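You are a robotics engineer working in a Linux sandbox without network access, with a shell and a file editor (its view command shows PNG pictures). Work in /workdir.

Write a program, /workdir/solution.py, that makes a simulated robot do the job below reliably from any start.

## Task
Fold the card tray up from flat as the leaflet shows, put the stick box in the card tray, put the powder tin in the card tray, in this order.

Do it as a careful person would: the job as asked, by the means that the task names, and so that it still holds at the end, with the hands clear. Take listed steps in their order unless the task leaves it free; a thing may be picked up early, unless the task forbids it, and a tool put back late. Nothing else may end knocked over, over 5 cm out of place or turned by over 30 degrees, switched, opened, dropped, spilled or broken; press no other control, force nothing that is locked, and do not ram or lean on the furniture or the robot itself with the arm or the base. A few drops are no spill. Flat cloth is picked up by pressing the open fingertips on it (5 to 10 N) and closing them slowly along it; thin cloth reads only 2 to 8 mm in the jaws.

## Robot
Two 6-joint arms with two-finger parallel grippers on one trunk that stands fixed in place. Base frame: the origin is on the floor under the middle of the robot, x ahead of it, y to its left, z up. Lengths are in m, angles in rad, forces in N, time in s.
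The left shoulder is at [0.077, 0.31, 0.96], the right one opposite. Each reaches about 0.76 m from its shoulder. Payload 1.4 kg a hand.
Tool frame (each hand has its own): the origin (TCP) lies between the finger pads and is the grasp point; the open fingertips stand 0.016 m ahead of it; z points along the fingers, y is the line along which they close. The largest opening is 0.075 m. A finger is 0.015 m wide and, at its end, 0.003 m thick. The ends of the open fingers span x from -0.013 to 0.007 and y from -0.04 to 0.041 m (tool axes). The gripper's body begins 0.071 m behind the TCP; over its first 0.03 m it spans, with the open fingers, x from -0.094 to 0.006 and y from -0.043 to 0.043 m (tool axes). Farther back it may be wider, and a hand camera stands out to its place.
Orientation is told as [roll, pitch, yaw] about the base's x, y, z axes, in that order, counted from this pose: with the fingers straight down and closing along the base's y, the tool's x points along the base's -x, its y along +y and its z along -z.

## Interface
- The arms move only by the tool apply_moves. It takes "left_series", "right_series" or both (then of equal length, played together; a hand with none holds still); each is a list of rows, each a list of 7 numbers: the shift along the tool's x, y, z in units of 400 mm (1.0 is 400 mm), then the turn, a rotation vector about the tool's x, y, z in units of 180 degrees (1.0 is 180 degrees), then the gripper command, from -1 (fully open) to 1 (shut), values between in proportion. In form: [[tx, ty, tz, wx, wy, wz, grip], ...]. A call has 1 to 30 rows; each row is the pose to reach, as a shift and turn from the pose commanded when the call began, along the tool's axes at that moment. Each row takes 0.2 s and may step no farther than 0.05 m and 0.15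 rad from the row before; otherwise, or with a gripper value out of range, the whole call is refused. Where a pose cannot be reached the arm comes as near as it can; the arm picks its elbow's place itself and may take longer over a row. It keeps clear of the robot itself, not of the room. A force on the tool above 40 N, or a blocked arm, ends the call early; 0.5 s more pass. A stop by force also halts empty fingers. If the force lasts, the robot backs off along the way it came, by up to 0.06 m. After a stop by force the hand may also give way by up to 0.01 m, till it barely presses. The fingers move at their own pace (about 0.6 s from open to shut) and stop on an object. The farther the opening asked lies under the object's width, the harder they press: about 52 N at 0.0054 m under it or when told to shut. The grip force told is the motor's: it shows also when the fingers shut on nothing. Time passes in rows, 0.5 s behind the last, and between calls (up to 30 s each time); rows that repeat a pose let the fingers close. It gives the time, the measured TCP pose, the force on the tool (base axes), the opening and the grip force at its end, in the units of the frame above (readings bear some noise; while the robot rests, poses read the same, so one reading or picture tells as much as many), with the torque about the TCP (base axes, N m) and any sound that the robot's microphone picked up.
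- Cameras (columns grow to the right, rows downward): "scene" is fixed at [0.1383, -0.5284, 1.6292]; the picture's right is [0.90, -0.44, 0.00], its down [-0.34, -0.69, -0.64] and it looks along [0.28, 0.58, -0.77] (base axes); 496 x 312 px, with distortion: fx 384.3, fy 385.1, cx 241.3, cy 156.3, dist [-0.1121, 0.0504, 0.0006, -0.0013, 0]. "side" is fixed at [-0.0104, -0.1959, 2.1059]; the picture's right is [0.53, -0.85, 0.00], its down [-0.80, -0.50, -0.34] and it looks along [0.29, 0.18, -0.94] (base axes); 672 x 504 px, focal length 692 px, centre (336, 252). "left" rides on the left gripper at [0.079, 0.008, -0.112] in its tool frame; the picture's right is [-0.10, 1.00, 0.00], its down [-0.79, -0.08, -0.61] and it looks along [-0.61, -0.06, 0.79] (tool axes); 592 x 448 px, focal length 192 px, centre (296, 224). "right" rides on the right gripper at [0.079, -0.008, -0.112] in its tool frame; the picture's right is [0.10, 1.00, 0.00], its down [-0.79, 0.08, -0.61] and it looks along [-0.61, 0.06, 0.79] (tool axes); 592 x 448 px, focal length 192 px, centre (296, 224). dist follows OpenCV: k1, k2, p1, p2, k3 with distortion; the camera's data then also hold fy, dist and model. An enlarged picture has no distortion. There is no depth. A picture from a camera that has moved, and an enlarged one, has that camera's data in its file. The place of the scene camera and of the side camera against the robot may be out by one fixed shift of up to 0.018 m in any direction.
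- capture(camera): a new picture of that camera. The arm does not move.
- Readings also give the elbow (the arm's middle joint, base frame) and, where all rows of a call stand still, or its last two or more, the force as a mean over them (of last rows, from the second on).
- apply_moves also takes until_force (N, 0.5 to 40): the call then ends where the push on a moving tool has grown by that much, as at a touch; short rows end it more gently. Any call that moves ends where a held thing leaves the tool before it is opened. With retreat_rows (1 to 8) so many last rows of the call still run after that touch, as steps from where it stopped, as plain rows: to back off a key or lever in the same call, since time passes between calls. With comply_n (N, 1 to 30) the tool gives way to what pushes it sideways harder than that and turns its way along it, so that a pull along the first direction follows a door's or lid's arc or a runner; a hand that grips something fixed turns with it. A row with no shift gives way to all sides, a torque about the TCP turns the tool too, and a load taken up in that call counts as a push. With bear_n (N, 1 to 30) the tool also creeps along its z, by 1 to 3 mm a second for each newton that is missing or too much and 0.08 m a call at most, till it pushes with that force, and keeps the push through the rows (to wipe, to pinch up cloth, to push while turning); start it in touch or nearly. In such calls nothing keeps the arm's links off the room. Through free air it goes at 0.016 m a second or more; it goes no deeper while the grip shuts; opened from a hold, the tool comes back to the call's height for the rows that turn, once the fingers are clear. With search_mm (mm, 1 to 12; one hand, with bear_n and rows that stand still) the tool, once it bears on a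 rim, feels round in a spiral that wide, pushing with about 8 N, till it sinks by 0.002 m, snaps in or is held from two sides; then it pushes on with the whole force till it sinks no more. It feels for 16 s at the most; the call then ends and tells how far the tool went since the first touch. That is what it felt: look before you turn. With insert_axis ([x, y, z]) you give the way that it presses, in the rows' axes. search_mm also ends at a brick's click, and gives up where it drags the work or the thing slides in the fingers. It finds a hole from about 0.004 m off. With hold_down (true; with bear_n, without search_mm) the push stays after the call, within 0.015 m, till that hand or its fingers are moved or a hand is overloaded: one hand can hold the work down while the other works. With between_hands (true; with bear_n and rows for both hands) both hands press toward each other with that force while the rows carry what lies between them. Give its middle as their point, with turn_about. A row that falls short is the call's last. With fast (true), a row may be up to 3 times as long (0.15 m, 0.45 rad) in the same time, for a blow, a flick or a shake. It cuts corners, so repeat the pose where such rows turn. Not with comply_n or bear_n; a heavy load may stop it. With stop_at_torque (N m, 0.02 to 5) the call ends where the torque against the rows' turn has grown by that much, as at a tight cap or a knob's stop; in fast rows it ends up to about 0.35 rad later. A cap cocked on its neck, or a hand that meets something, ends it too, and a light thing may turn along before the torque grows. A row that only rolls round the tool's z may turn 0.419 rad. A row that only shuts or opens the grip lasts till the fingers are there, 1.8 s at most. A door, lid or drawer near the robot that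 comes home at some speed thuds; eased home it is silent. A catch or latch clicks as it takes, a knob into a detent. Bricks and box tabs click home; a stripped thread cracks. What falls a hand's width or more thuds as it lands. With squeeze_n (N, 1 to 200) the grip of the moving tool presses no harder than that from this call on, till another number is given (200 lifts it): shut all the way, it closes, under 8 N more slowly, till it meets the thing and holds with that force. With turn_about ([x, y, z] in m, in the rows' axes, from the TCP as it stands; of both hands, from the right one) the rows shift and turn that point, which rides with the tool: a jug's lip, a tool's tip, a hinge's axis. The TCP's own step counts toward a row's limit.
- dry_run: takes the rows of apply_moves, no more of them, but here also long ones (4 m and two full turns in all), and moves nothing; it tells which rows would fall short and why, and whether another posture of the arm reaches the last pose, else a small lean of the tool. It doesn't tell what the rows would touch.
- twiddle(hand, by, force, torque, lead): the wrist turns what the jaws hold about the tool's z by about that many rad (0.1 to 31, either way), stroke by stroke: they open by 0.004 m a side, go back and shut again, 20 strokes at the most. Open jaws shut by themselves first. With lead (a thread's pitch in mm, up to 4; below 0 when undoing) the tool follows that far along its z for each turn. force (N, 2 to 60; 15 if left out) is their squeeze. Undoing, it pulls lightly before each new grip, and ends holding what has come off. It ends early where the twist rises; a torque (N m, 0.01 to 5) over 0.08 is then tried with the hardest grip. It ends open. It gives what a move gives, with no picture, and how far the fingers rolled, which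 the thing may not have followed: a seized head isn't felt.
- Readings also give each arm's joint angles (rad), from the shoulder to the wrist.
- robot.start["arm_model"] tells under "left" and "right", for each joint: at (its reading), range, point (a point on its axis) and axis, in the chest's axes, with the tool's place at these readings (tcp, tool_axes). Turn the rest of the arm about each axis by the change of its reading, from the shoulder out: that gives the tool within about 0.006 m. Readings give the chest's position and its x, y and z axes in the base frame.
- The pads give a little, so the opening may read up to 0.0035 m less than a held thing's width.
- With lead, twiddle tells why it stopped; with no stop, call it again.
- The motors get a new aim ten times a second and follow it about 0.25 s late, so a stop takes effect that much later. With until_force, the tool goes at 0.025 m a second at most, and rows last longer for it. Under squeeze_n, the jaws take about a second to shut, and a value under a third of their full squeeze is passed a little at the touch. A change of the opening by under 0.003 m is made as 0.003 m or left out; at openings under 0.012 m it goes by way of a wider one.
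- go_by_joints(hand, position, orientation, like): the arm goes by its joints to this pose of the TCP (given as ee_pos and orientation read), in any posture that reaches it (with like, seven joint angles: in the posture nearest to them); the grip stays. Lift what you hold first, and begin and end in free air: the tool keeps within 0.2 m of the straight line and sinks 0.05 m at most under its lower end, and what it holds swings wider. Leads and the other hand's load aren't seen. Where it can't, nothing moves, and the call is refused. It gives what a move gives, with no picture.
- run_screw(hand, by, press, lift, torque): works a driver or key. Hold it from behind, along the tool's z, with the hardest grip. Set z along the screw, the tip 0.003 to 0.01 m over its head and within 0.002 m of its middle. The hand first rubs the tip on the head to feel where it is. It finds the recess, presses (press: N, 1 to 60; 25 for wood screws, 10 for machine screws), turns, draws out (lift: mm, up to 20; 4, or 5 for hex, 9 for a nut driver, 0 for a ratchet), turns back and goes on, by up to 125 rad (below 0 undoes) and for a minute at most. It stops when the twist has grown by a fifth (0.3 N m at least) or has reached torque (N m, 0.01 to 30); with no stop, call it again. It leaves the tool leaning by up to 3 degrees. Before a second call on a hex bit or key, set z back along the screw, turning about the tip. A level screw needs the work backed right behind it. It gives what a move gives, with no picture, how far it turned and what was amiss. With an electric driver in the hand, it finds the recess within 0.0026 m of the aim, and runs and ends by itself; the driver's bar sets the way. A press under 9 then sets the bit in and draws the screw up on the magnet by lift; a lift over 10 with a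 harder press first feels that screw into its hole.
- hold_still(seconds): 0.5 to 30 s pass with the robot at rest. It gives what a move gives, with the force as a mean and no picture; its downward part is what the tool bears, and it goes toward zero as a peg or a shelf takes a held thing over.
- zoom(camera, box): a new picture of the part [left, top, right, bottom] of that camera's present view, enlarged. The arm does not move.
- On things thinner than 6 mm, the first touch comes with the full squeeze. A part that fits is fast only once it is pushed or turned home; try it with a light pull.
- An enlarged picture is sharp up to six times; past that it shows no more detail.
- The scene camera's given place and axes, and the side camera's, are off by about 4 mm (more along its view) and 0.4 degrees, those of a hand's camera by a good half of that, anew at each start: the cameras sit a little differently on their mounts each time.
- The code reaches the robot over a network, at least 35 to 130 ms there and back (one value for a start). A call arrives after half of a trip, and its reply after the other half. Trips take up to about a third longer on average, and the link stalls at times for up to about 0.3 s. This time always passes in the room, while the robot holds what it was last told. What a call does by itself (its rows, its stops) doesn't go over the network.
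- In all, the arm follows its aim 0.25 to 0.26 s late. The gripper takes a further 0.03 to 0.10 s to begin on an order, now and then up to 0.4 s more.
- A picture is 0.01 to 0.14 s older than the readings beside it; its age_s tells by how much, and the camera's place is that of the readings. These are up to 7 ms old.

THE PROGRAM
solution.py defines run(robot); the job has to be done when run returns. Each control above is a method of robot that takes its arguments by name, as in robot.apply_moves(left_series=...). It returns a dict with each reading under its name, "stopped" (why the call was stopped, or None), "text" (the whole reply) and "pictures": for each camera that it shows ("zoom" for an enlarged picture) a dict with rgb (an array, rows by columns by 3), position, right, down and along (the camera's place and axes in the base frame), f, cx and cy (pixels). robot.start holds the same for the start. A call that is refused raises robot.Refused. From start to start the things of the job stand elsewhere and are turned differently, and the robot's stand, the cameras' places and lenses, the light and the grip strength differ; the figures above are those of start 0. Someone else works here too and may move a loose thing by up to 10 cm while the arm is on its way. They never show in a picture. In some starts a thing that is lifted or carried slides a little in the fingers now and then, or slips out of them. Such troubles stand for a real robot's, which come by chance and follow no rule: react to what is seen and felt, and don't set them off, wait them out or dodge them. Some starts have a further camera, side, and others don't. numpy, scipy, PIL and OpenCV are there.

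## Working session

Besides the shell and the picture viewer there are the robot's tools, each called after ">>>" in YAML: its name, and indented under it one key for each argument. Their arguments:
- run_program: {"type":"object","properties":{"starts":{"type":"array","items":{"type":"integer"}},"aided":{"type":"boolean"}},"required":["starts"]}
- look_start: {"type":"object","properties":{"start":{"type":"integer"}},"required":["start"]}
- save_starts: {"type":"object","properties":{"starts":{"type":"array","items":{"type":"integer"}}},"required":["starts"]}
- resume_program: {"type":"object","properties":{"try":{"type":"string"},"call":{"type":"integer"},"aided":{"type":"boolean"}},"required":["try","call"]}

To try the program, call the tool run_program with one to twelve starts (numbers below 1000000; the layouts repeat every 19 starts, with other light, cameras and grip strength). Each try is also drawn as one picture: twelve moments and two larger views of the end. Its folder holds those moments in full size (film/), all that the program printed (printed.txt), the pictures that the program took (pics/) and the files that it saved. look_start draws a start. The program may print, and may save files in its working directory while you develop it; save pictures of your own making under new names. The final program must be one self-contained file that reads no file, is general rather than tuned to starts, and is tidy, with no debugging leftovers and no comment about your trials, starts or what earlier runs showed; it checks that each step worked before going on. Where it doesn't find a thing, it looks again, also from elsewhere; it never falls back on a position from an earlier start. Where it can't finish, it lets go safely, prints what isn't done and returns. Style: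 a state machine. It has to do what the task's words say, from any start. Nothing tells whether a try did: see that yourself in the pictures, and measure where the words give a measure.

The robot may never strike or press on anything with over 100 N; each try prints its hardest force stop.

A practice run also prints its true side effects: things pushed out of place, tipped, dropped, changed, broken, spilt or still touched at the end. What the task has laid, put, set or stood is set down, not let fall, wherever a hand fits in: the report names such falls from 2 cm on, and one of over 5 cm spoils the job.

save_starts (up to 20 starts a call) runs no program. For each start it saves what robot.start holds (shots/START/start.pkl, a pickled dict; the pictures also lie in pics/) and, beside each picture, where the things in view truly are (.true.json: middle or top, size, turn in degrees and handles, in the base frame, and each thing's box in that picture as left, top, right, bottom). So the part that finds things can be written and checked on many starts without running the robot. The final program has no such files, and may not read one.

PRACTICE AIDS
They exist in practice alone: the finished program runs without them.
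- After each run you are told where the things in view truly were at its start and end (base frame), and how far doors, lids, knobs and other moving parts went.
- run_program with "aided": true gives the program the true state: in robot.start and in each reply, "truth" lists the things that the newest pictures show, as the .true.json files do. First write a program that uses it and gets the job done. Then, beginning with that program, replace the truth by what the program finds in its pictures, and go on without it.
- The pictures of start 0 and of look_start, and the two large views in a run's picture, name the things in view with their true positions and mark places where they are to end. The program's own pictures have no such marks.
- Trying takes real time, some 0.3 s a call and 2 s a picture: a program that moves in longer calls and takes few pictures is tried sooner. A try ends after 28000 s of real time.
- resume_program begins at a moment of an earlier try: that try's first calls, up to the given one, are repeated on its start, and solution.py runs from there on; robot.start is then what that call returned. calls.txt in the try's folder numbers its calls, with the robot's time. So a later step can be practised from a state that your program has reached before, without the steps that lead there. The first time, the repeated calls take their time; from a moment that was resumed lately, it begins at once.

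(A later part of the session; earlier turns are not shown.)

View /tmp/m.png

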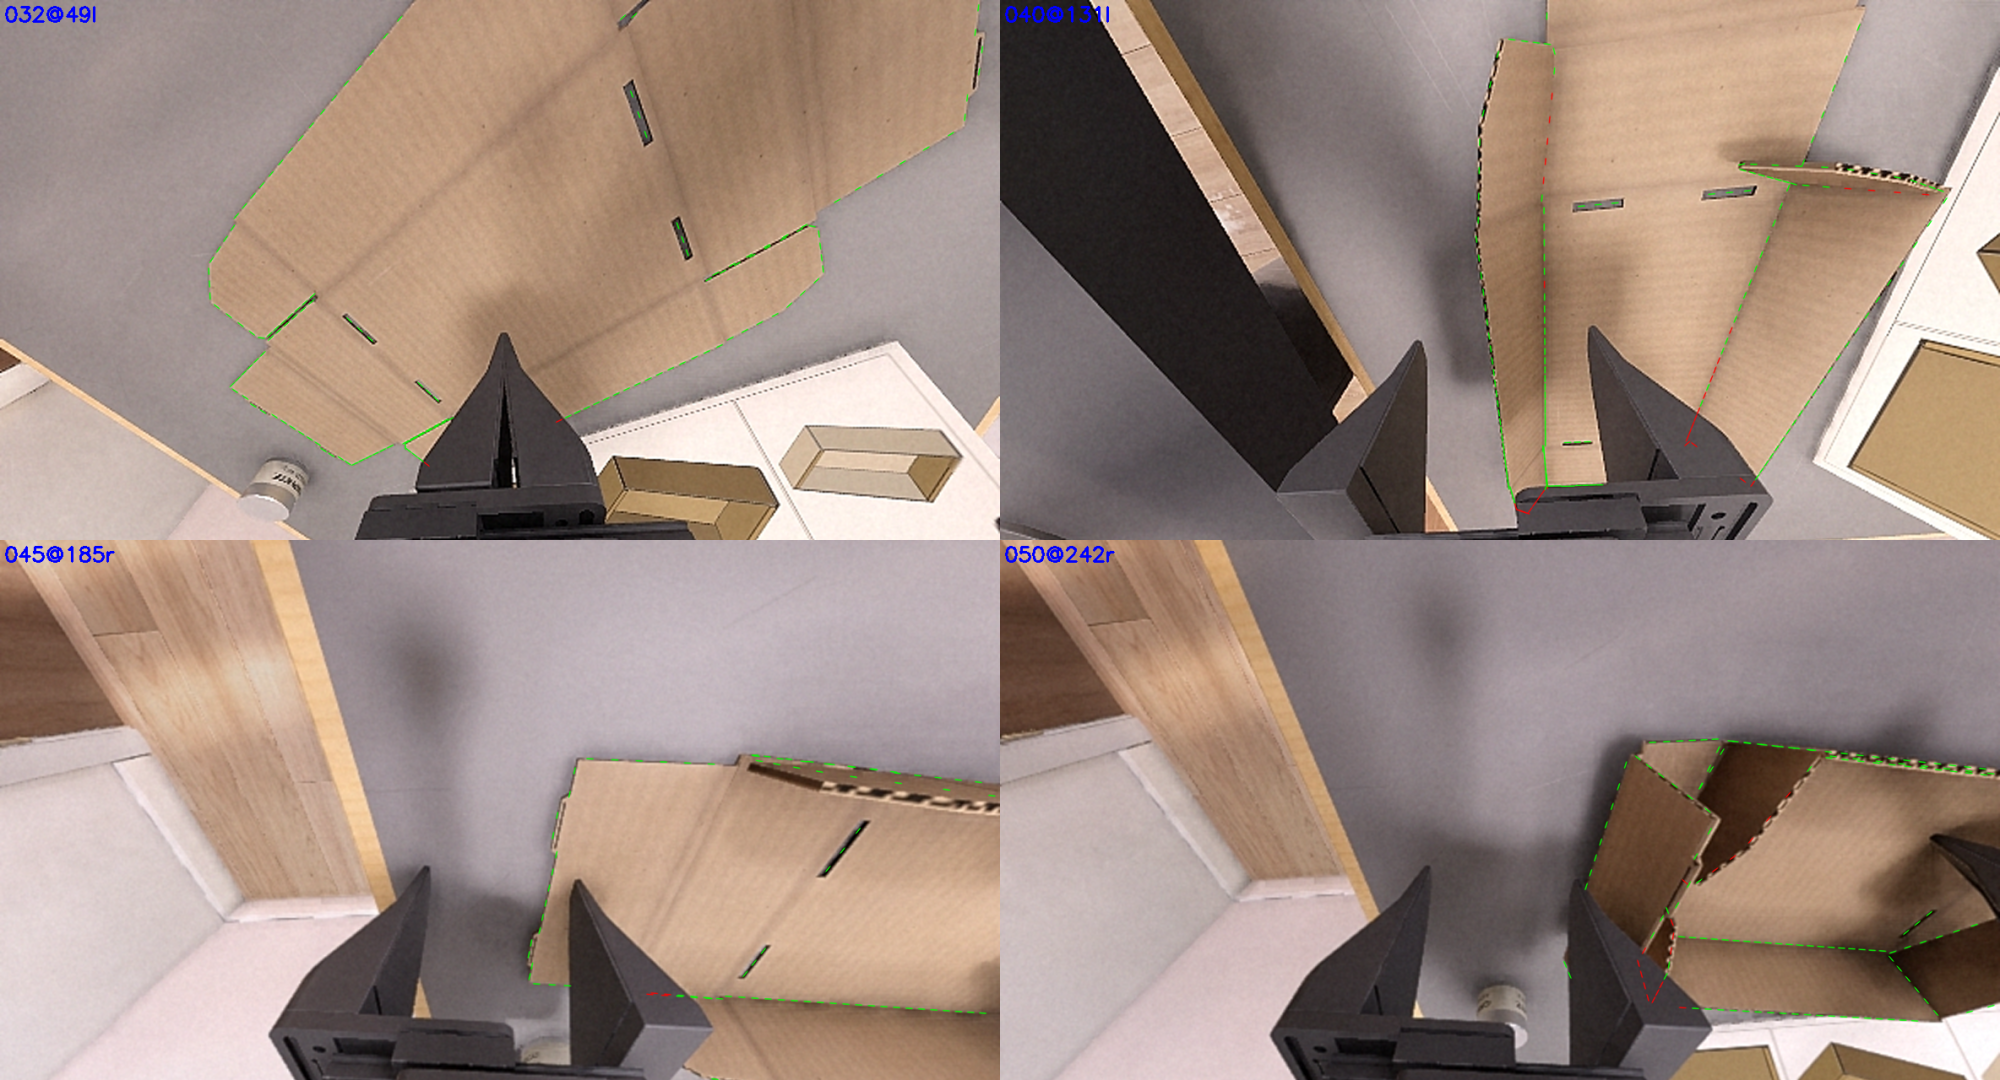

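```bash
cd /workdir && ls && wc -l src/* dev/* tools/* && cat src/a_geom.py
```

```text
__pycache__
dev
pics
runs
shots
solution.py
src
start0
tools
   271 src/a_geom.py
   282 src/c_plan.py
   174 src/d_sight.py
   114 src/e_job.py
    98 src/y_truth.py
   288 dev/c_plan_ctx4.py
    20 dev/e1.py
    24 dev/e2.py
    18 dev/e3.py
    29 dev/e4.py
    22 dev/e5.py
    11 dev/e6.py
    17 dev/e7.py
    16 dev/e8.py
    20 dev/e9.py
    95 dev/lib0.py
    72 dev/lib1.py
    71 dev/prim.py
    78 dev/vis0.py
    42 tools/fake.py
    18 tools/fake2.py
     8 tools/folds.py
     3 tools/last.sh
    19 tools/layouts.py
     2 tools/mk.sh
    14 tools/mont.py
     8 tools/track.py
    27 tools/vis.py
  1861 total
"""Folds the card tray up from flat, then puts the stick box and the powder tin in it.

One hand pins the tray's floor while the other catches a flap by its edge and folds it well past
square, because the creases spring back. Strokes are written in the tray's frame, in mm: u to the
right along the long walls, v away from the robot, z up from the table.
"""
import itertools
import math
from collections import namedtuple

import cv2
import numpy as np
from scipy.spatial.distance import cdist
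from scipy.spatial.transform import Rotation

LEFT, RIGHT = HANDS = ('left', 'right')
END = {LEFT: -1, RIGHT: 1}
OTHER = {LEFT: RIGHT, RIGHT: LEFT}
U, V, Z = np.eye(3)
DOWN = np.diag([-1.0, 1.0, -1.0])
TIP = np.array([-5.0, 0.0, 16.0])
OPEN = 75.0


class Trouble(Exception):
    """A step went wrong; the hands have to let go and look again."""


def vec(*values):
    return np.array(values, float)


def turn(rotvec):
    return Rotation.from_rotvec(rotvec).as_matrix()


def rotvec(matrix):
    return Rotation.from_matrix(matrix).as_rotvec()


def yawed(degrees):
    return turn(Z * math.radians(degrees))


def apply(matrices, vectors):
    return (matrices @ vectors[..., None])[..., 0]


def heading(direction):
    return math.degrees(math.atan2(direction[1], direction[0]))


def swung(start, toward, degrees):
    """The direction that lies so many degrees from `start` on the way to `toward`."""
    return start * math.cos(math.radians(degrees)) + toward * math.sin(math.radians(degrees))


def stance(web, lean=(0, 0, 0)):
    """Fingers down, their web heading `web` degrees, the wrist tipped along `lean` (degrees)."""
    return turn(np.cross(Z, np.radians(lean))) @ yawed(web) @ DOWN


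# ---------------------------------------------------------------------------------- the arms

UPPER_ARM, FOREARM, FOREARM_BEND, WRIST = 0.264, 0.2522, 0.2402, 0.0706
WRIST_TO_TCP = vec(0.0445, 0, 0.1679)
SHOULDER = {LEFT: vec(0.06, 0.3, 0.96), RIGHT: vec(0.06, -0.3, 0.96)}
JOINT_LOW = vec(-2.5, -1.536, 0.45, -1.536, -1.536, -2.059)
JOINT_HIGH = vec(2.5, 2.059, 3.054, 1.536, 1.536, 2.059)
JOINT_STIFFNESS = vec(80, 80, 80, 10, 10, 10)
JOINT_STICKING = np.radians([0.3, 0.85, 0.5, 0.6, 0.55, 0.55])

# Balls that cover a hand: x, y, z and radius in tool mm, and which way each slides as it opens.
FINGER_BALLS = [(x, side * y, z, r, side) for x, y, z, r in (
    (-5, 2, 10, 6), (-10, 4, -8, 11), (-8, 8, -32, 12), (-28, 8, -32, 12),
    (-8, 15, -58, 14), (-50, 12, -56, 14), (-86, 18, -64, 13)) for side in (1, -1)]
HAND_BALLS = np.array(
    FINGER_BALLS
    + [(x, side * 71, -70, 11, -side) for x in (-19, -52, -85) for side in (1, -1)]
    + [(x, side * 32, -90, 17, 0) for x in (-14, -47, -80) for side in (1, -1)]
    + [(-44.5, 0, -120, 31, 0), (-44.5, 0, -160, 31, 0), (84, 0, -128, 20, 0), (35, 0, -135, 12, 0)], float)
RADII = np.r_[HAND_BALLS[:, 3], 30, 28, 28, 40, 40, 40, 40, 44] / 1000


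def joints(hand, pos, rot):
    """Joint angles for TCP poses; a pose out of reach gives angles out of range."""
    w = pos - rot @ WRIST_TO_TCP - SHOULDER[hand]
    base = np.arctan2(w[..., 1], w[..., 0])
    c, s = np.cos(base)[..., None], np.sin(base)[..., None]
    ahead, across = c * rot[..., 0, :] + s * rot[..., 1, :], c * rot[..., 1, :] - s * rot[..., 0, :]
    pitch = np.arctan2(ahead[..., 2], rot[..., 2, 2]) % (2 * math.pi)
    out = np.hypot(w[..., 0], w[..., 1]) - 0.02 - WRIST * np.sin(pitch)
    up = w[..., 2] - WRIST * np.cos(pitch)
    stretch = (out ** 2 + up ** 2 - UPPER_ARM ** 2 - FOREARM ** 2) / (2 * UPPER_ARM * FOREARM)
    bend = np.arccos(np.clip(stretch, -1, 1)) - 3 * np.maximum(stretch - 1, 0)
    lift = np.arctan2(out, up) - np.arctan2(FOREARM * np.sin(bend), UPPER_ARM + FOREARM * np.cos(bend))
    elbow = bend + FOREARM_BEND
    return np.stack([base, lift, elbow, pitch - lift - elbow, np.arcsin(np.clip(across[..., 2], -1, 1)),
                     np.arctan2(-across[..., 0], across[..., 1])], -1)


def limbs(hand, q):
    """For joint angles: a point on each joint's axis, the axes, and the TCP's pose."""
    q = np.moveaxis(q, -1, 0)[..., None]
    ahead = np.cos(q[0]) * U + np.sin(q[0]) * V
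    across = np.cos(q[0]) * V - np.sin(q[0]) * U

    def along(angle):
        return ahead * np.sin(angle) + Z * np.cos(angle)

    pitch = q[1] + q[2] + q[3]
    base = SHOULDER[hand] + 0 * ahead
    shoulder = base + 0.02 * ahead
    elbow = shoulder + UPPER_ARM * along(q[1])
    cuff = elbow + FOREARM * along(q[1] + q[2] - FOREARM_BEND)
    wrist = cuff + WRIST * along(pitch)
    x, z = along(pitch + math.pi / 2), along(pitch) * np.cos(q[4]) + across * np.sin(q[4])
    y = np.cross(z, x)
    rot = np.stack([x * np.cos(q[5]) - y * np.sin(q[5]), x * np.sin(q[5]) + y * np.cos(q[5]), z], -1)
    return (np.stack([base, shoulder, elbow, cuff, wrist, wrist], -2),
            np.stack([Z + 0 * z, across, across, across, -x, -z], -2), wrist + rot @ WRIST_TO_TCP, rot)


def strained(hand, q, wrench):
    """The angles to ask of the soft joints so that they stand at q while the tool gives that wrench."""
    points, axes, pos, _ = limbs(hand, q)
    torque = apply(np.cross(axes, pos[..., None, :] - points), wrench[..., :3]) + apply(axes, wrench[..., 3:])
    return q + torque / JOINT_STIFFNESS


def joint_room(q):
    return np.minimum(q - JOINT_LOW, JOINT_HIGH - q).min(-1)


def arm_balls(hand, q, opening):
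    """Centres of the balls that cover the hand and the forearm."""
    points, axes, pos, rot = limbs(hand, q)
    local = HAND_BALLS[:, :3] + (np.asarray(opening)[..., None] * HAND_BALLS[:, 4] / 2)[..., None] * V
    elbow, cuff, wrist = (points[..., k:k + 1, :] for k in (2, 3, 4))
    motor = cuff + (wrist - cuff) * vec([1.1], [1.05], [0.7]) + axes[..., 4:5, :] * vec([0.044], [0.081], [0.081])
    return np.concatenate([pos[..., None, :] + local @ np.swapaxes(rot, -1, -2) / 1000, motor,
                           elbow + (cuff - elbow) * np.linspace(0.2, 1.08, 5)[:, None]], -2)


def arm_gap(balls, others):
    """Least distance between one arm's balls and any of the other arm's postures."""
    others = others.reshape(-1, 3)
    apart = cdist(balls.reshape(-1, 3), others) - np.resize(RADII, len(others))
    return (apart.min(-1).reshape(balls.shape[:-1]) - RADII).min(-1)


Goal = namedtuple('Goal', 'pos rot opening wrench', defaults=(np.zeros(6),))


class Arms:
    """Moves the hands, aiming past each goal by what the soft, sticky joints will lose."""

    def __init__(self, robot):
        self.robot, self.reading = robot, robot.start
        self.goal, self.sent, self.sticking = {}, {}, {}
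        for hand in HANDS:
            self.settle(hand, Goal(*self.pose(hand), OPEN))

    def call(self, control, **arguments):
        try:
            reply = getattr(self.robot, control)(**arguments)
        except self.robot.Refused as refusal:
            raise Trouble(f'{control} was refused: {refusal}') from None
        if 'left_ee_pos' in reply:
            self.reading = reply
        return reply

    def pose(self, hand):
        rot = Rotation.from_euler('xyz', self.reading[hand + '_orientation']).as_matrix()
        return vec(*self.reading[hand + '_ee_pos']), rot @ DOWN

    def opening(self, hand):
        return 1000 * self.reading[hand + '_grip_width']

    def settle(self, hand, goal):
        self.goal[hand] = self.sent[hand] = goal
        self.sticking[hand] = np.zeros(6)

    @staticmethod
    def line(a, b, pace):
        """Rows from one goal straight to the next, `pace` mm apart at most."""
        spin = rotvec(a.rot.T @ b.rot)
        count = math.ceil(max(1, 1000 * np.linalg.norm(b.pos - a.pos) / pace,
                              np.linalg.norm(spin) / 0.14 + np.linalg.norm((b.wrench - a.wrench)[:3]) / 3))
        return [Goal(a.pos + (b.pos - a.pos) * k, a.rot @ turn(spin * k), b.opening,
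                     a.wrench + (b.wrench - a.wrench) * k) for k in np.arange(1, count + 1) / count]

    def aim(self, hand, goal):
        before, q = (joints(hand, g.pos, g.rot) for g in (self.goal[hand], goal))
        self.goal[hand] = goal
        self.sticking[hand] = np.clip(self.sticking[hand] + (q - before) / 0.004, -1, 1)
        q = strained(hand, q, goal.wrench) + self.sticking[hand] * JOINT_STICKING
        return Goal(*limbs(hand, np.clip(q, JOINT_LOW, JOINT_HIGH))[2:], goal.opening)

    def play(self, hand, rows, **options):
        path = [self.sent[hand]]
        for goal in rows:
            path += self.line(path[-1], self.aim(hand, goal), 45)
        for first in range(1, len(path), 30):
            start, aims = path[first - 1], path[first:first + 30]
            series = [np.r_[start.rot.T @ (g.pos - start.pos) / 0.4, rotvec(start.rot.T @ g.rot) / math.pi,
                            1 - 2 * g.opening / OPEN].tolist() for g in aims]
            reply = self.call('apply_moves', **{hand + '_series': series}, **options)
            self.sent[hand] = aims[-1]
            problem = reply['stopped'] or next((reply[key] for key in reply if 'out of reach' in key), None)
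            if problem:
                raise Trouble(f'the {hand} arm stopped short: {problem}')


# ---------------------------------------------------------------------------------- the tray

CARD = 3.0
FLOOR_U, FLOOR_V, EAR_U = 108.3, 66.4, 104.8
WALL, OUTER, TOP, INNER = 58.7, 58.05, 6.7, 57.25
FLAP = OUTER + TOP + INNER
EAR_OUTLINE = ((0, 3.9), (0, 56.9), (38.8, 54.2), (63.4, 41.1), (63.4, 7.6), (59.7, 3.9))
HINGES = ([('wall', sv) for sv in (-1, 1)] + [('ear', su, sv) for su in (-1, 1) for sv in (-1, 1)]
          + [(name, su) for su in (-1, 1) for name in ('outer', 'top', 'inner')])

Frame = namedtuple('Frame', 'pos rot')
Block = namedtuple('Block', 'pos rot half')
Panel = namedtuple('Panel', 'corners axes')


def panels(folds):
    """The blank's panels, in the tray's frame and in metres, for fold angles in degrees."""
    found = {}

    def add(name, origin, flat, up, angle, hinge, outline):
        axes = np.array([swung(flat, up, angle), hinge, swung(flat, up, angle + 90)]).T
        found[name] = Panel((origin + Z * CARD / 2 + np.array(outline) @ axes[:, :2].T) / 1000, axes)

    def strip(length, root, end):
        return (0, root), (length, end), (length, -end), (0, -root)

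    add(('floor',), -U * FLOOR_U, U, Z, 0, V, strip(2 * FLOOR_U, FLOOR_V, FLOOR_V))
    for sv in (-1, 1):
        rise, inward = (swung(sv * V, Z, folds['wall', sv] + more) for more in (0, 90))
        add(('wall', sv), sv * V * FLOOR_V, sv * V, Z, folds['wall', sv], U, strip(WALL, 106.2, 106.2))
        for su in (-1, 1):
            root = vec(su * EAR_U, sv * FLOOR_V, 0)
            add(('ear', su, sv), root, su * U, inward, folds['ear', su, sv], rise, EAR_OUTLINE)
    for su in (-1, 1):
        origin, angle = su * U * FLOOR_U, 0
        for name, length, root, end in (('outer', OUTER, 68, 68), ('top', TOP, 64.3, 64), ('inner', INNER, 64, 61.3)):
            angle += folds[name, su]
            add((name, su), origin, su * U, Z, angle, V, strip(length, root, end))
            origin = origin + swung(su * U, Z, angle) * length
    return found


def panel_blocks(tray, folds):
    """Blocks, in the base frame, round the panels that stand off the table."""
    blocks = []
    for corners, axes in panels(folds).values():
        if corners[:, 2].max() > 0.01:
            low, high = (corners @ axes).min(0), (corners @ axes).max(0)
            blocks.append(Block(tray.pos + tray.rot @ axes @ (low + high) / 2, tray.rot @ axes, (high - low) / 2))
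    return blocks


def block_gap(points, block):
    outside = np.abs((points - block.pos) @ block.rot) - block.half
    return np.linalg.norm(np.maximum(outside, 0), axis=-1) + np.minimum(outside.max(-1), 0)
```

```bash
cd /workdir && cat src/c_plan.py
```

```text
# ---------------------------------------------------------------------------------- strokes

# `point` (tool mm) goes to `at` (tray mm) at `pace` mm a row, pushes with `force`, then waits.
Way = namedtuple('Way', 'at stance opening point force pace wait', defaults=(TIP, 0 * Z, 20, 0))
Stroke = namedtuple('Stroke', 'cost hand ways')
Plan = namedtuple('Plan', 'score hand ways pin')
NO_ERROR = Frame(0 * Z, np.eye(3))
FINGER_FLEX = 0.8
PIN_FORCE = 20
CARD_FRICTION = 0.4
ROOMY = 20
TRUNK = Block(0.835 * Z, np.eye(3), vec(0.158, 1, 0.028)), Block(1.1 * Z, np.eye(3), vec(0.125, 1, 0.25))
# Points on the two edges of the shut fingers, from their tip.
BLADE = np.array([(x, side * (3 + up / 10 + up ** 2 / 330), -up) for up in range(0, 50, 4)
                  for x in (7 + up / 18, -8 - up * 0.95) for side in (1, -1)])


def goal_of(tray, way, error=NO_ERROR):
    """The pose to ask of a hand whose fingertips lie off their reading by `error`."""
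    rot, force = error.rot.T @ tray.rot @ way.stance, way.force @ tray.rot.T
    flex = FINGER_FLEX * (force - rot[..., 2] * (force * rot[..., 2]).sum(-1, keepdims=True))
    tips = (way.at + apply(way.stance, TIP - way.point)) @ tray.rot.T + flex
    return Goal(tray.pos - error.pos + (tips - rot @ TIP) / 1000, rot, way.opening,
                np.concatenate([force, np.cross(apply(rot, way.point) / 1000, force)], -1))


def stacked(ways):
    return Way(*map(np.array, zip(*ways)))


def fingertip(hold, toward, opening):
    """The tip's gripping edge on the finger that lies to that side."""
    return TIP + V * np.sign(hold[:, 1] @ toward) * opening / 2


def catch_ways(hinge, out, length, hold, press, swing):
    """Gets a finger under a flat edge and swings it up to 30 degrees.

    The fingertip first carries the edge by friction alone, far enough for the crease to keep some
    of the bend, and then comes down again for a deeper bite.
    """
    point = fingertip(hold, out, OPEN)

    def beside(ahead, up, push=0, down=0, pace=20):
        return Way(hinge + out * (length + ahead) + Z * up, hold, OPEN, point, -Z * down - out * push, pace)

    def carry(angle, pace, push=press, lift=1, wait=0):
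        ray = swung(out, Z, angle)
        force = lift * swung(out, Z, angle + 90) - push * ray
        return Way(hinge + ray * length, hold, OPEN, point, force, pace, wait)

    return [beside(10, 90), beside(10, 12), beside(6, -2, pace=2), beside(6, -2, 0, 5), beside(0, -2, press, 5, 2),
            carry(0.8, 0.6), carry(6, 4), carry(swing / 2, 8), carry(swing, 8, wait=2),
            carry(swing / 2, 8, lift=0), carry(8, 8, 0, 0), beside(10, 16, pace=8), beside(10, 5, pace=5),
            beside(0, 5, press - 1, pace=3), carry(10, 4, press - 1), carry(20, 8, press - 1), carry(30, 8, 4)]


def lift_strokes(sv):
    """Swings the floor up by this wall's edge, about the far wall's crease, and grips the wall."""
    out = sv * V
    for hand, u, side in itertools.product(HANDS, (75, 50, 20), (0, 12, 24)):
        hold = turn(V * END[hand] * math.radians(side)) @ stance(90 + 90 * END[hand], 5 * out)
        hinge = vec(END[hand] * u, -sv * FLOOR_V, 0)
        ways = catch_ways(hinge, out, 2 * FLOOR_V + WALL, hold, 7, 28)
        ways += [Way(hinge + out * ahead + Z * up, hold, opening, fingertip(hold, out, opening), -out * push, 7, wait)
                 for ahead, up, opening, push, wait in ((143, 124, OPEN, 3, 0), (115, 140, OPEN, 1.5, 0),
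                                                        (110, 124, OPEN, 1.5, 0), (108, 124, 30, 1.5, 0),
                                                        (82, 124, 0, 1, 6))]
        yield Stroke(side / 5, hand, ways)


def wall_strokes(sv, folds):
    """Pushes a long wall right over. The finger rises with the edge, which would jam on it otherwise."""
    out, start = sv * V, folds['wall', sv]
    for hand, u, side, lean, gap in itertools.product(HANDS, (80, 55, 30), (0, 15), (10, 0, -10), (OPEN, 36)):
        hold = turn(V * END[hand] * math.radians(side)) @ stance(90 + 90 * END[hand], lean * out)

        def touch(angle, radius, shift, push=0, opening=OPEN, wait=0):
            at = vec(END[hand] * u, sv * FLOOR_V, 2) + radius * swung(out, Z, angle) + shift[0] * out + shift[1] * Z
            return Way(at, hold, opening, fingertip(hold, out, opening),
                       push * swung(out, Z, angle + 90 + max(angle - 120, 0) / 2), 7 if push else 15, wait)

        bite = min(22, WALL * math.sin(math.radians(start)) - 1)
        ways = [touch(start, WALL, (14, 65)), touch(start, WALL, (14, -bite)), touch(start, WALL, (1, -bite), 0.5)]
        ways += [touch(angle, WALL, (1, -min(bite, 16)), 2.5) for angle in (35, 50, 70) if angle > start + 5]
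        ways += [touch(90, 42, (2, 0), 3.5, gap), touch(115, 42, (2, 0), 4.5, gap), touch(135, 42, (1, 1), 6, gap),
                 touch(149, 42, (1, 1), 15, gap, 15), touch(130, 42, (1, 1), 3, gap), touch(105, 42, (2, 2), 0, gap),
                 touch(90, 45, (18, 0), 0, gap), touch(90, 95, (18, 0), 0, gap)]
        yield Stroke(side / 5 + (10 - lean) / 5, hand, ways)


def crease_strokes(sv, folds):
    """Grips a long wall that stands half up and tips it well past square."""
    out = sv * V
    for hand, u, side, angle in itertools.product(HANDS, (60, 30, 0), (0, 15), (120, 114, 108)):
        root = vec(END[hand] * u, sv * FLOOR_V, 0)

        def grip(angle, opening, ahead=0, up=0, down=0, pace=15, wait=0):
            hold = turn(U * sv * math.radians(angle - 90)) @ stance(90 + 90 * END[hand], END[hand] * side * U)
            return Way(root + 28 * swung(out, Z, angle) + ahead * out + up * Z, hold, opening, TIP, -down * Z, pace, wait)

        yield Stroke(side / 5 + (120 - angle) / 2, hand,
                     [grip(90, OPEN, 22, 62), grip(90, OPEN, 22), grip(90, 0, pace=4, wait=0.5),
                      grip(angle, 0, down=5, wait=15), grip(85, 0), grip(90, OPEN, 15, pace=3), grip(90, OPEN, 15, 62)])


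def ear_strokes(su, sv, folds):
    """Sweeps an ear in with shut fingers. A touch low down and far out is best: it spares the wall."""
    rise, inward = (swung(sv * V, Z, min(folds['wall', sv], 90) + more) for more in (0, 90))
    root, start = vec(su * EAR_U, sv * FLOOR_V, 0) + 24 * rise, folds['ear', su, sv]
    for web, side, back in itertools.product(range(120, -31, -30), (0, 15, 30), (-8, 0, 12, 24)):
        hold, ways, cost = stance(90 + su * web, (su * side, -back, 0)), [], side / 30 + abs(back) / 24
        blade = BLADE @ hold.T
        blade = blade[blade[:, 2] < 28]
        path = [(start, 14, 66, 0), (start, 14, 0, 0)] + [(angle, 0, 0, 0) for angle in np.linspace(start, 105, 5)]
        for angle, clear, up, wait in path + [(135, 0, 0, 8), (95, 3, 0, 0), (75, 8, 0, 0), (75, 8, 66, 0)]:
            along, push = (swung(su * U, inward, angle + more) for more in (0, 90))
            touch = blade[(blade @ push).argmax()]
            at = root + (50 - touch @ along / 2) * along - push * (touch @ push + clear) + Z * up
            ways.append(Way(at, hold, 0, force=push * (not clear), pace=12, wait=wait))
            cost += (touch[2] / 20 + touch @ push / 8) * (angle < 40) + max(-touch @ along - 12, 0) / 20
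        yield Stroke(cost, LEFT if su < 0 else RIGHT, ways)


def end_stances(su, side):
    for back in (0, 10, 20, 30):
        yield back / 4, turn(U * math.radians(back)) @ stance(90, su * side * U)


def on_flap(su, outer, bend, along, off=0):
    """A point of an inner wall, `off` mm before the face that ends up inside the tray."""
    out, top = su * U, min(0.7 * bend, 90)
    return (out * FLOOR_U + Z * CARD / 2 + OUTER * swung(out, Z, outer) + TOP * swung(out, Z, outer + top)
            + along * swung(out, Z, outer + bend) + off * swung(out, Z, outer + bend - 90))


def raise_strokes(su):
    """Scoops an end flap up, stands it against the long walls and breaks its upper crease."""
    out = su * U
    for lean, (cost, upright) in itertools.product((25, 15), end_stances(su, 0)):
        def push(at, force=0, wait=0, lean=lean):
            hold = turn(su * V * math.radians(lean)) @ upright
            return Way(at, hold, OPEN, fingertip(hold, out, OPEN), -out * force, 8 if force else 15, wait)

        def under(angle, bite, clear=0):
            return out * (FLOOR_U + clear) + FLAP * swung(out, Z, angle) - bite * swung(Z, out, lean)

        ways = [push(under(14, 26, 22) + 80 * Z), push(under(14, 26, 22) + 6 * Z), push(under(14, 26), 1.5)]
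        ways += [push(under(angle, bite), 1.5) for angle, bite in ((28, 24), (45, 22), (60, 24), (75, 28))]
        ways += [push(on_flap(su, 88, 12, 25, 2), 2, lean=10), push(on_flap(su, 90, 35, 25, 2), 4, lean=5),
                 push(on_flap(su, 90, 60, 30, 2), 3, 12, 5), push(on_flap(su, 70, 45, 30, 2), lean=5),
                 push(on_flap(su, 50, 30, 30, 12), lean=5), push(on_flap(su, 50, 30, 30, 12) + 50 * Z, lean=5)]
        yield Stroke(cost + (25 - lean) / 2, LEFT if su < 0 else RIGHT, ways)


def roll_strokes(su, folds):
    """Rolls the inner wall over with one finger, then pinches the double wall till its tabs take."""
    out, outer, bend = su * U, folds['outer', su], folds['top', su] + folds['inner', su]
    for cost, upright in end_stances(su, 0):
        def press(outer, bend, off=2, shift=0 * Z, down=0, opening=66, pace=6, along=40, push=0):
            hold = turn(su * V * math.radians(np.clip(115 - outer - bend, 0, 15))) @ upright
            return Way(on_flap(su, outer, bend, along, off) + shift, hold, opening, fingertip(hold, -out, opening),
                       -down * Z - push * out, pace)

        overhang = max(0, (INNER - 28) * math.cos(math.radians(outer + bend)))
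        ways = [press(outer, bend, 2, (overhang + clear) * out + up * Z, pace=15, along=28)
                for clear, up in ((24, 55), (24, 0), (3, 0))]
        for slope, along in ((100, 28), (130, 30), (155, 34), (175, 38)):
            risen = min(outer + 0.48 * (slope - outer - bend), 86)
            ways += [press(risen, slope - risen, down=1, along=along, push=1)] * (slope > outer + bend)
        ways += [press(86, 112, down=4), press(86, 126, down=4, opening=56)]
        ways += [press(87, 137, 1, down=3, opening=44, pace=4), press(88, 146, 1, down=3, opening=38, pace=4)]
        ways.append(Way(out * (FLOOR_U - 3.3) + Z * 19, upright, 0, pace=8, wait=3))
        yield Stroke(cost, LEFT if su < 0 else RIGHT, ways)


def pin_ways(across):
    """The ways to pin the card, on lines along the tray that lie at these v."""
    leans = [0 * U] + [tip * swung(U, V, toward) for tip in (14, 28, 40) for toward in range(-210, 31, 30)]
    ways = []
    for web, lean, opening in itertools.product(range(-30, 211, 30), leans, (0, 40)):
        hold = stance(web, lean)
        if opening == 0 or abs(hold[2, 1]) > 0.3:
            point = fingertip(hold, -Z, opening)
            ways += [Way(vec(u, v, 2), hold, opening, point, -PIN_FORCE * Z)
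                     for u in (-80, -50, -20, 0, 20, 50, 80) for v in across]
    return stacked(ways)


def wall_grips(sv, angle=86):
    """The ways to hold a long wall a little short of upright, pressing the tray down by it."""
    ways = []
    for web, side, u in itertools.product((-1, 1), (-25, -12, 0, 12), range(-80, 41, 20)):
        hold = turn(U * sv * math.radians(angle - 90)) @ stance(90 - 90 * web, web * side * U)
        ways.append(Way(vec(web * u, sv * FLOOR_V, 0) + 30 * swung(sv * V, Z, angle), hold, 0, TIP, -14 * Z))
    return ways


WALL_GRIPS = {sv: stacked(wall_grips(sv)) for sv in (-1, 1)}
TRAY_GRIPS = stacked(wall_grips(-1, 90) + wall_grips(1, 90))
FLOOR_PINS = pin_ways((-40, -20, 0, 20))
WALL_PINS = {sv: pin_ways([sv * (FLOOR_V + 25)]) for sv in (-1, 1)}


def hardest_push(ways):
    return max(ways, key=lambda way: np.linalg.norm(way.force[:2]))


def pin_grip(pins, ways):
    """For each pin, in hundredths, how much of the tray's friction on the table the stroke leaves."""
    push = hardest_push(ways)
    spread = np.hypot(FLOOR_U, FLOOR_V) - (pins.at[:, 0] / 13) ** 2
    twist = np.cross(push.at - pins.at, push.force)[:, 2] / spread
    return 100 - 100 * np.hypot(twist, np.linalg.norm(push.force[:2]) / 3) / (CARD_FRICTION * PIN_FORCE)


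def own_room(q, balls):
    """How far, in mm, an arm is from the trunk and its limits; a joint's degree counts as two."""
    trunk = (np.minimum(*(block_gap(balls, block) for block in TRUNK)) - RADII)[..., :len(HAND_BALLS)].min(-1)
    return np.minimum(1000 * trunk, 2 * np.degrees(joint_room(q)))


class World:
    """What is known of the tray and of what stands round it."""

    def __init__(self):
        self.tray = None
        self.folds = dict.fromkeys(HINGES, 0.0)
        self.things = {}

    def postures(self, hand, ways, tray, fingers_touch):
        """The room that the arm has at each way, and its balls there, as it stands and as it is aimed."""
        goal = goal_of(tray, ways)
        q = joints(hand, goal.pos, goal.rot)
        q = np.stack([q, strained(hand, q, goal.wrench)])
        balls = arm_balls(hand, q, goal.opening)
        return np.minimum(self.room(q[0], balls[0], tray, fingers_touch), own_room(q[1], balls[1])), balls

    def room(self, q, balls, tray, fingers_touch):
        """How freely an arm stands, in mm."""
        gaps = [(balls[..., 2] - RADII - tray.pos[2])[..., 8:]]
        gaps += [block_gap(balls, block) - RADII for block in self.things.values()]
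        gaps += [(block_gap(balls, block) - RADII + 0.01)[..., len(FINGER_BALLS) * fingers_touch:]
                 for block in panel_blocks(tray, self.folds)]
        return np.minimum(1000 * np.concatenate(gaps, -1).min(-1), own_room(q, balls))

    def plan(self, strokes, tray, pins=FLOOR_PINS, passing=()):
        """The stroke, and the place for the other hand to pin the floor, that leave most room."""
        ranked = []
        for cost, hand, ways in strokes:
            room, balls = self.postures(hand, stacked(ways), tray, True)
            ranked.append((min(room.min(), ROOMY), cost, hand, ways, balls))
        ranked.sort(key=lambda entry: entry[1] - entry[0])
        if pins is None:
            room, cost, hand, ways, _ = ranked[0]
            return Plan(room - cost, hand, ways, None)
        best, known = Plan(-math.inf, None, None, None), {}
        pins = pins._replace(force=pins.force - hardest_push(ways).force * vec(1, 1, 0) / 2)
        costs = 8 * np.linalg.norm(pins.stance[:, :2, 2], axis=1) + np.abs(pins.at - pins.at.mean(0)) @ vec(0.025, 0.07, 0)
        for room, cost, hand, ways, balls in ranked[:12]:
            if hand not in known and room - cost > best.score:
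                free, pinning = self.postures(OTHER[hand], pins, tray, pins.at[0, 2] > 20)
                for block in (block for folds in passing for block in panel_blocks(tray, self.folds | folds)):
                    free = np.minimum(free, 1000 * (block_gap(pinning[0], block) - RADII).min(-1) + 10)
                known[hand] = free, pinning
            if room - cost > best.score:
                free, pinning = known[hand]
                free = np.minimum(np.minimum(free, room), pin_grip(pins, ways) / 2)
                free = np.minimum(free, END[hand] * (hardest_push(ways).at[0] - pins.at[:, 0]))
                nearest = balls[1, np.argmax(END[hand] * balls[1, :, :len(HAND_BALLS), 1].mean(-1))]
                free = np.minimum(free, 1000 * arm_gap(pinning[0], nearest))
                order = np.argsort(costs - free)
                for some in np.array_split(order, len(order) // 40)[:40]:
                    if free[some[0]] - costs[some[0]] - cost <= best.score:
                        break
                    apart = 1000 * arm_gap(pinning[:, some], balls).min(0)
                    scores = np.minimum(free[some], apart) - costs[some] - cost
                    if scores.max() > best.score:
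                        best = Plan(scores.max(), hand, ways, Way(*(field[some[scores.argmax()]] for field in pins)))
        return best
```

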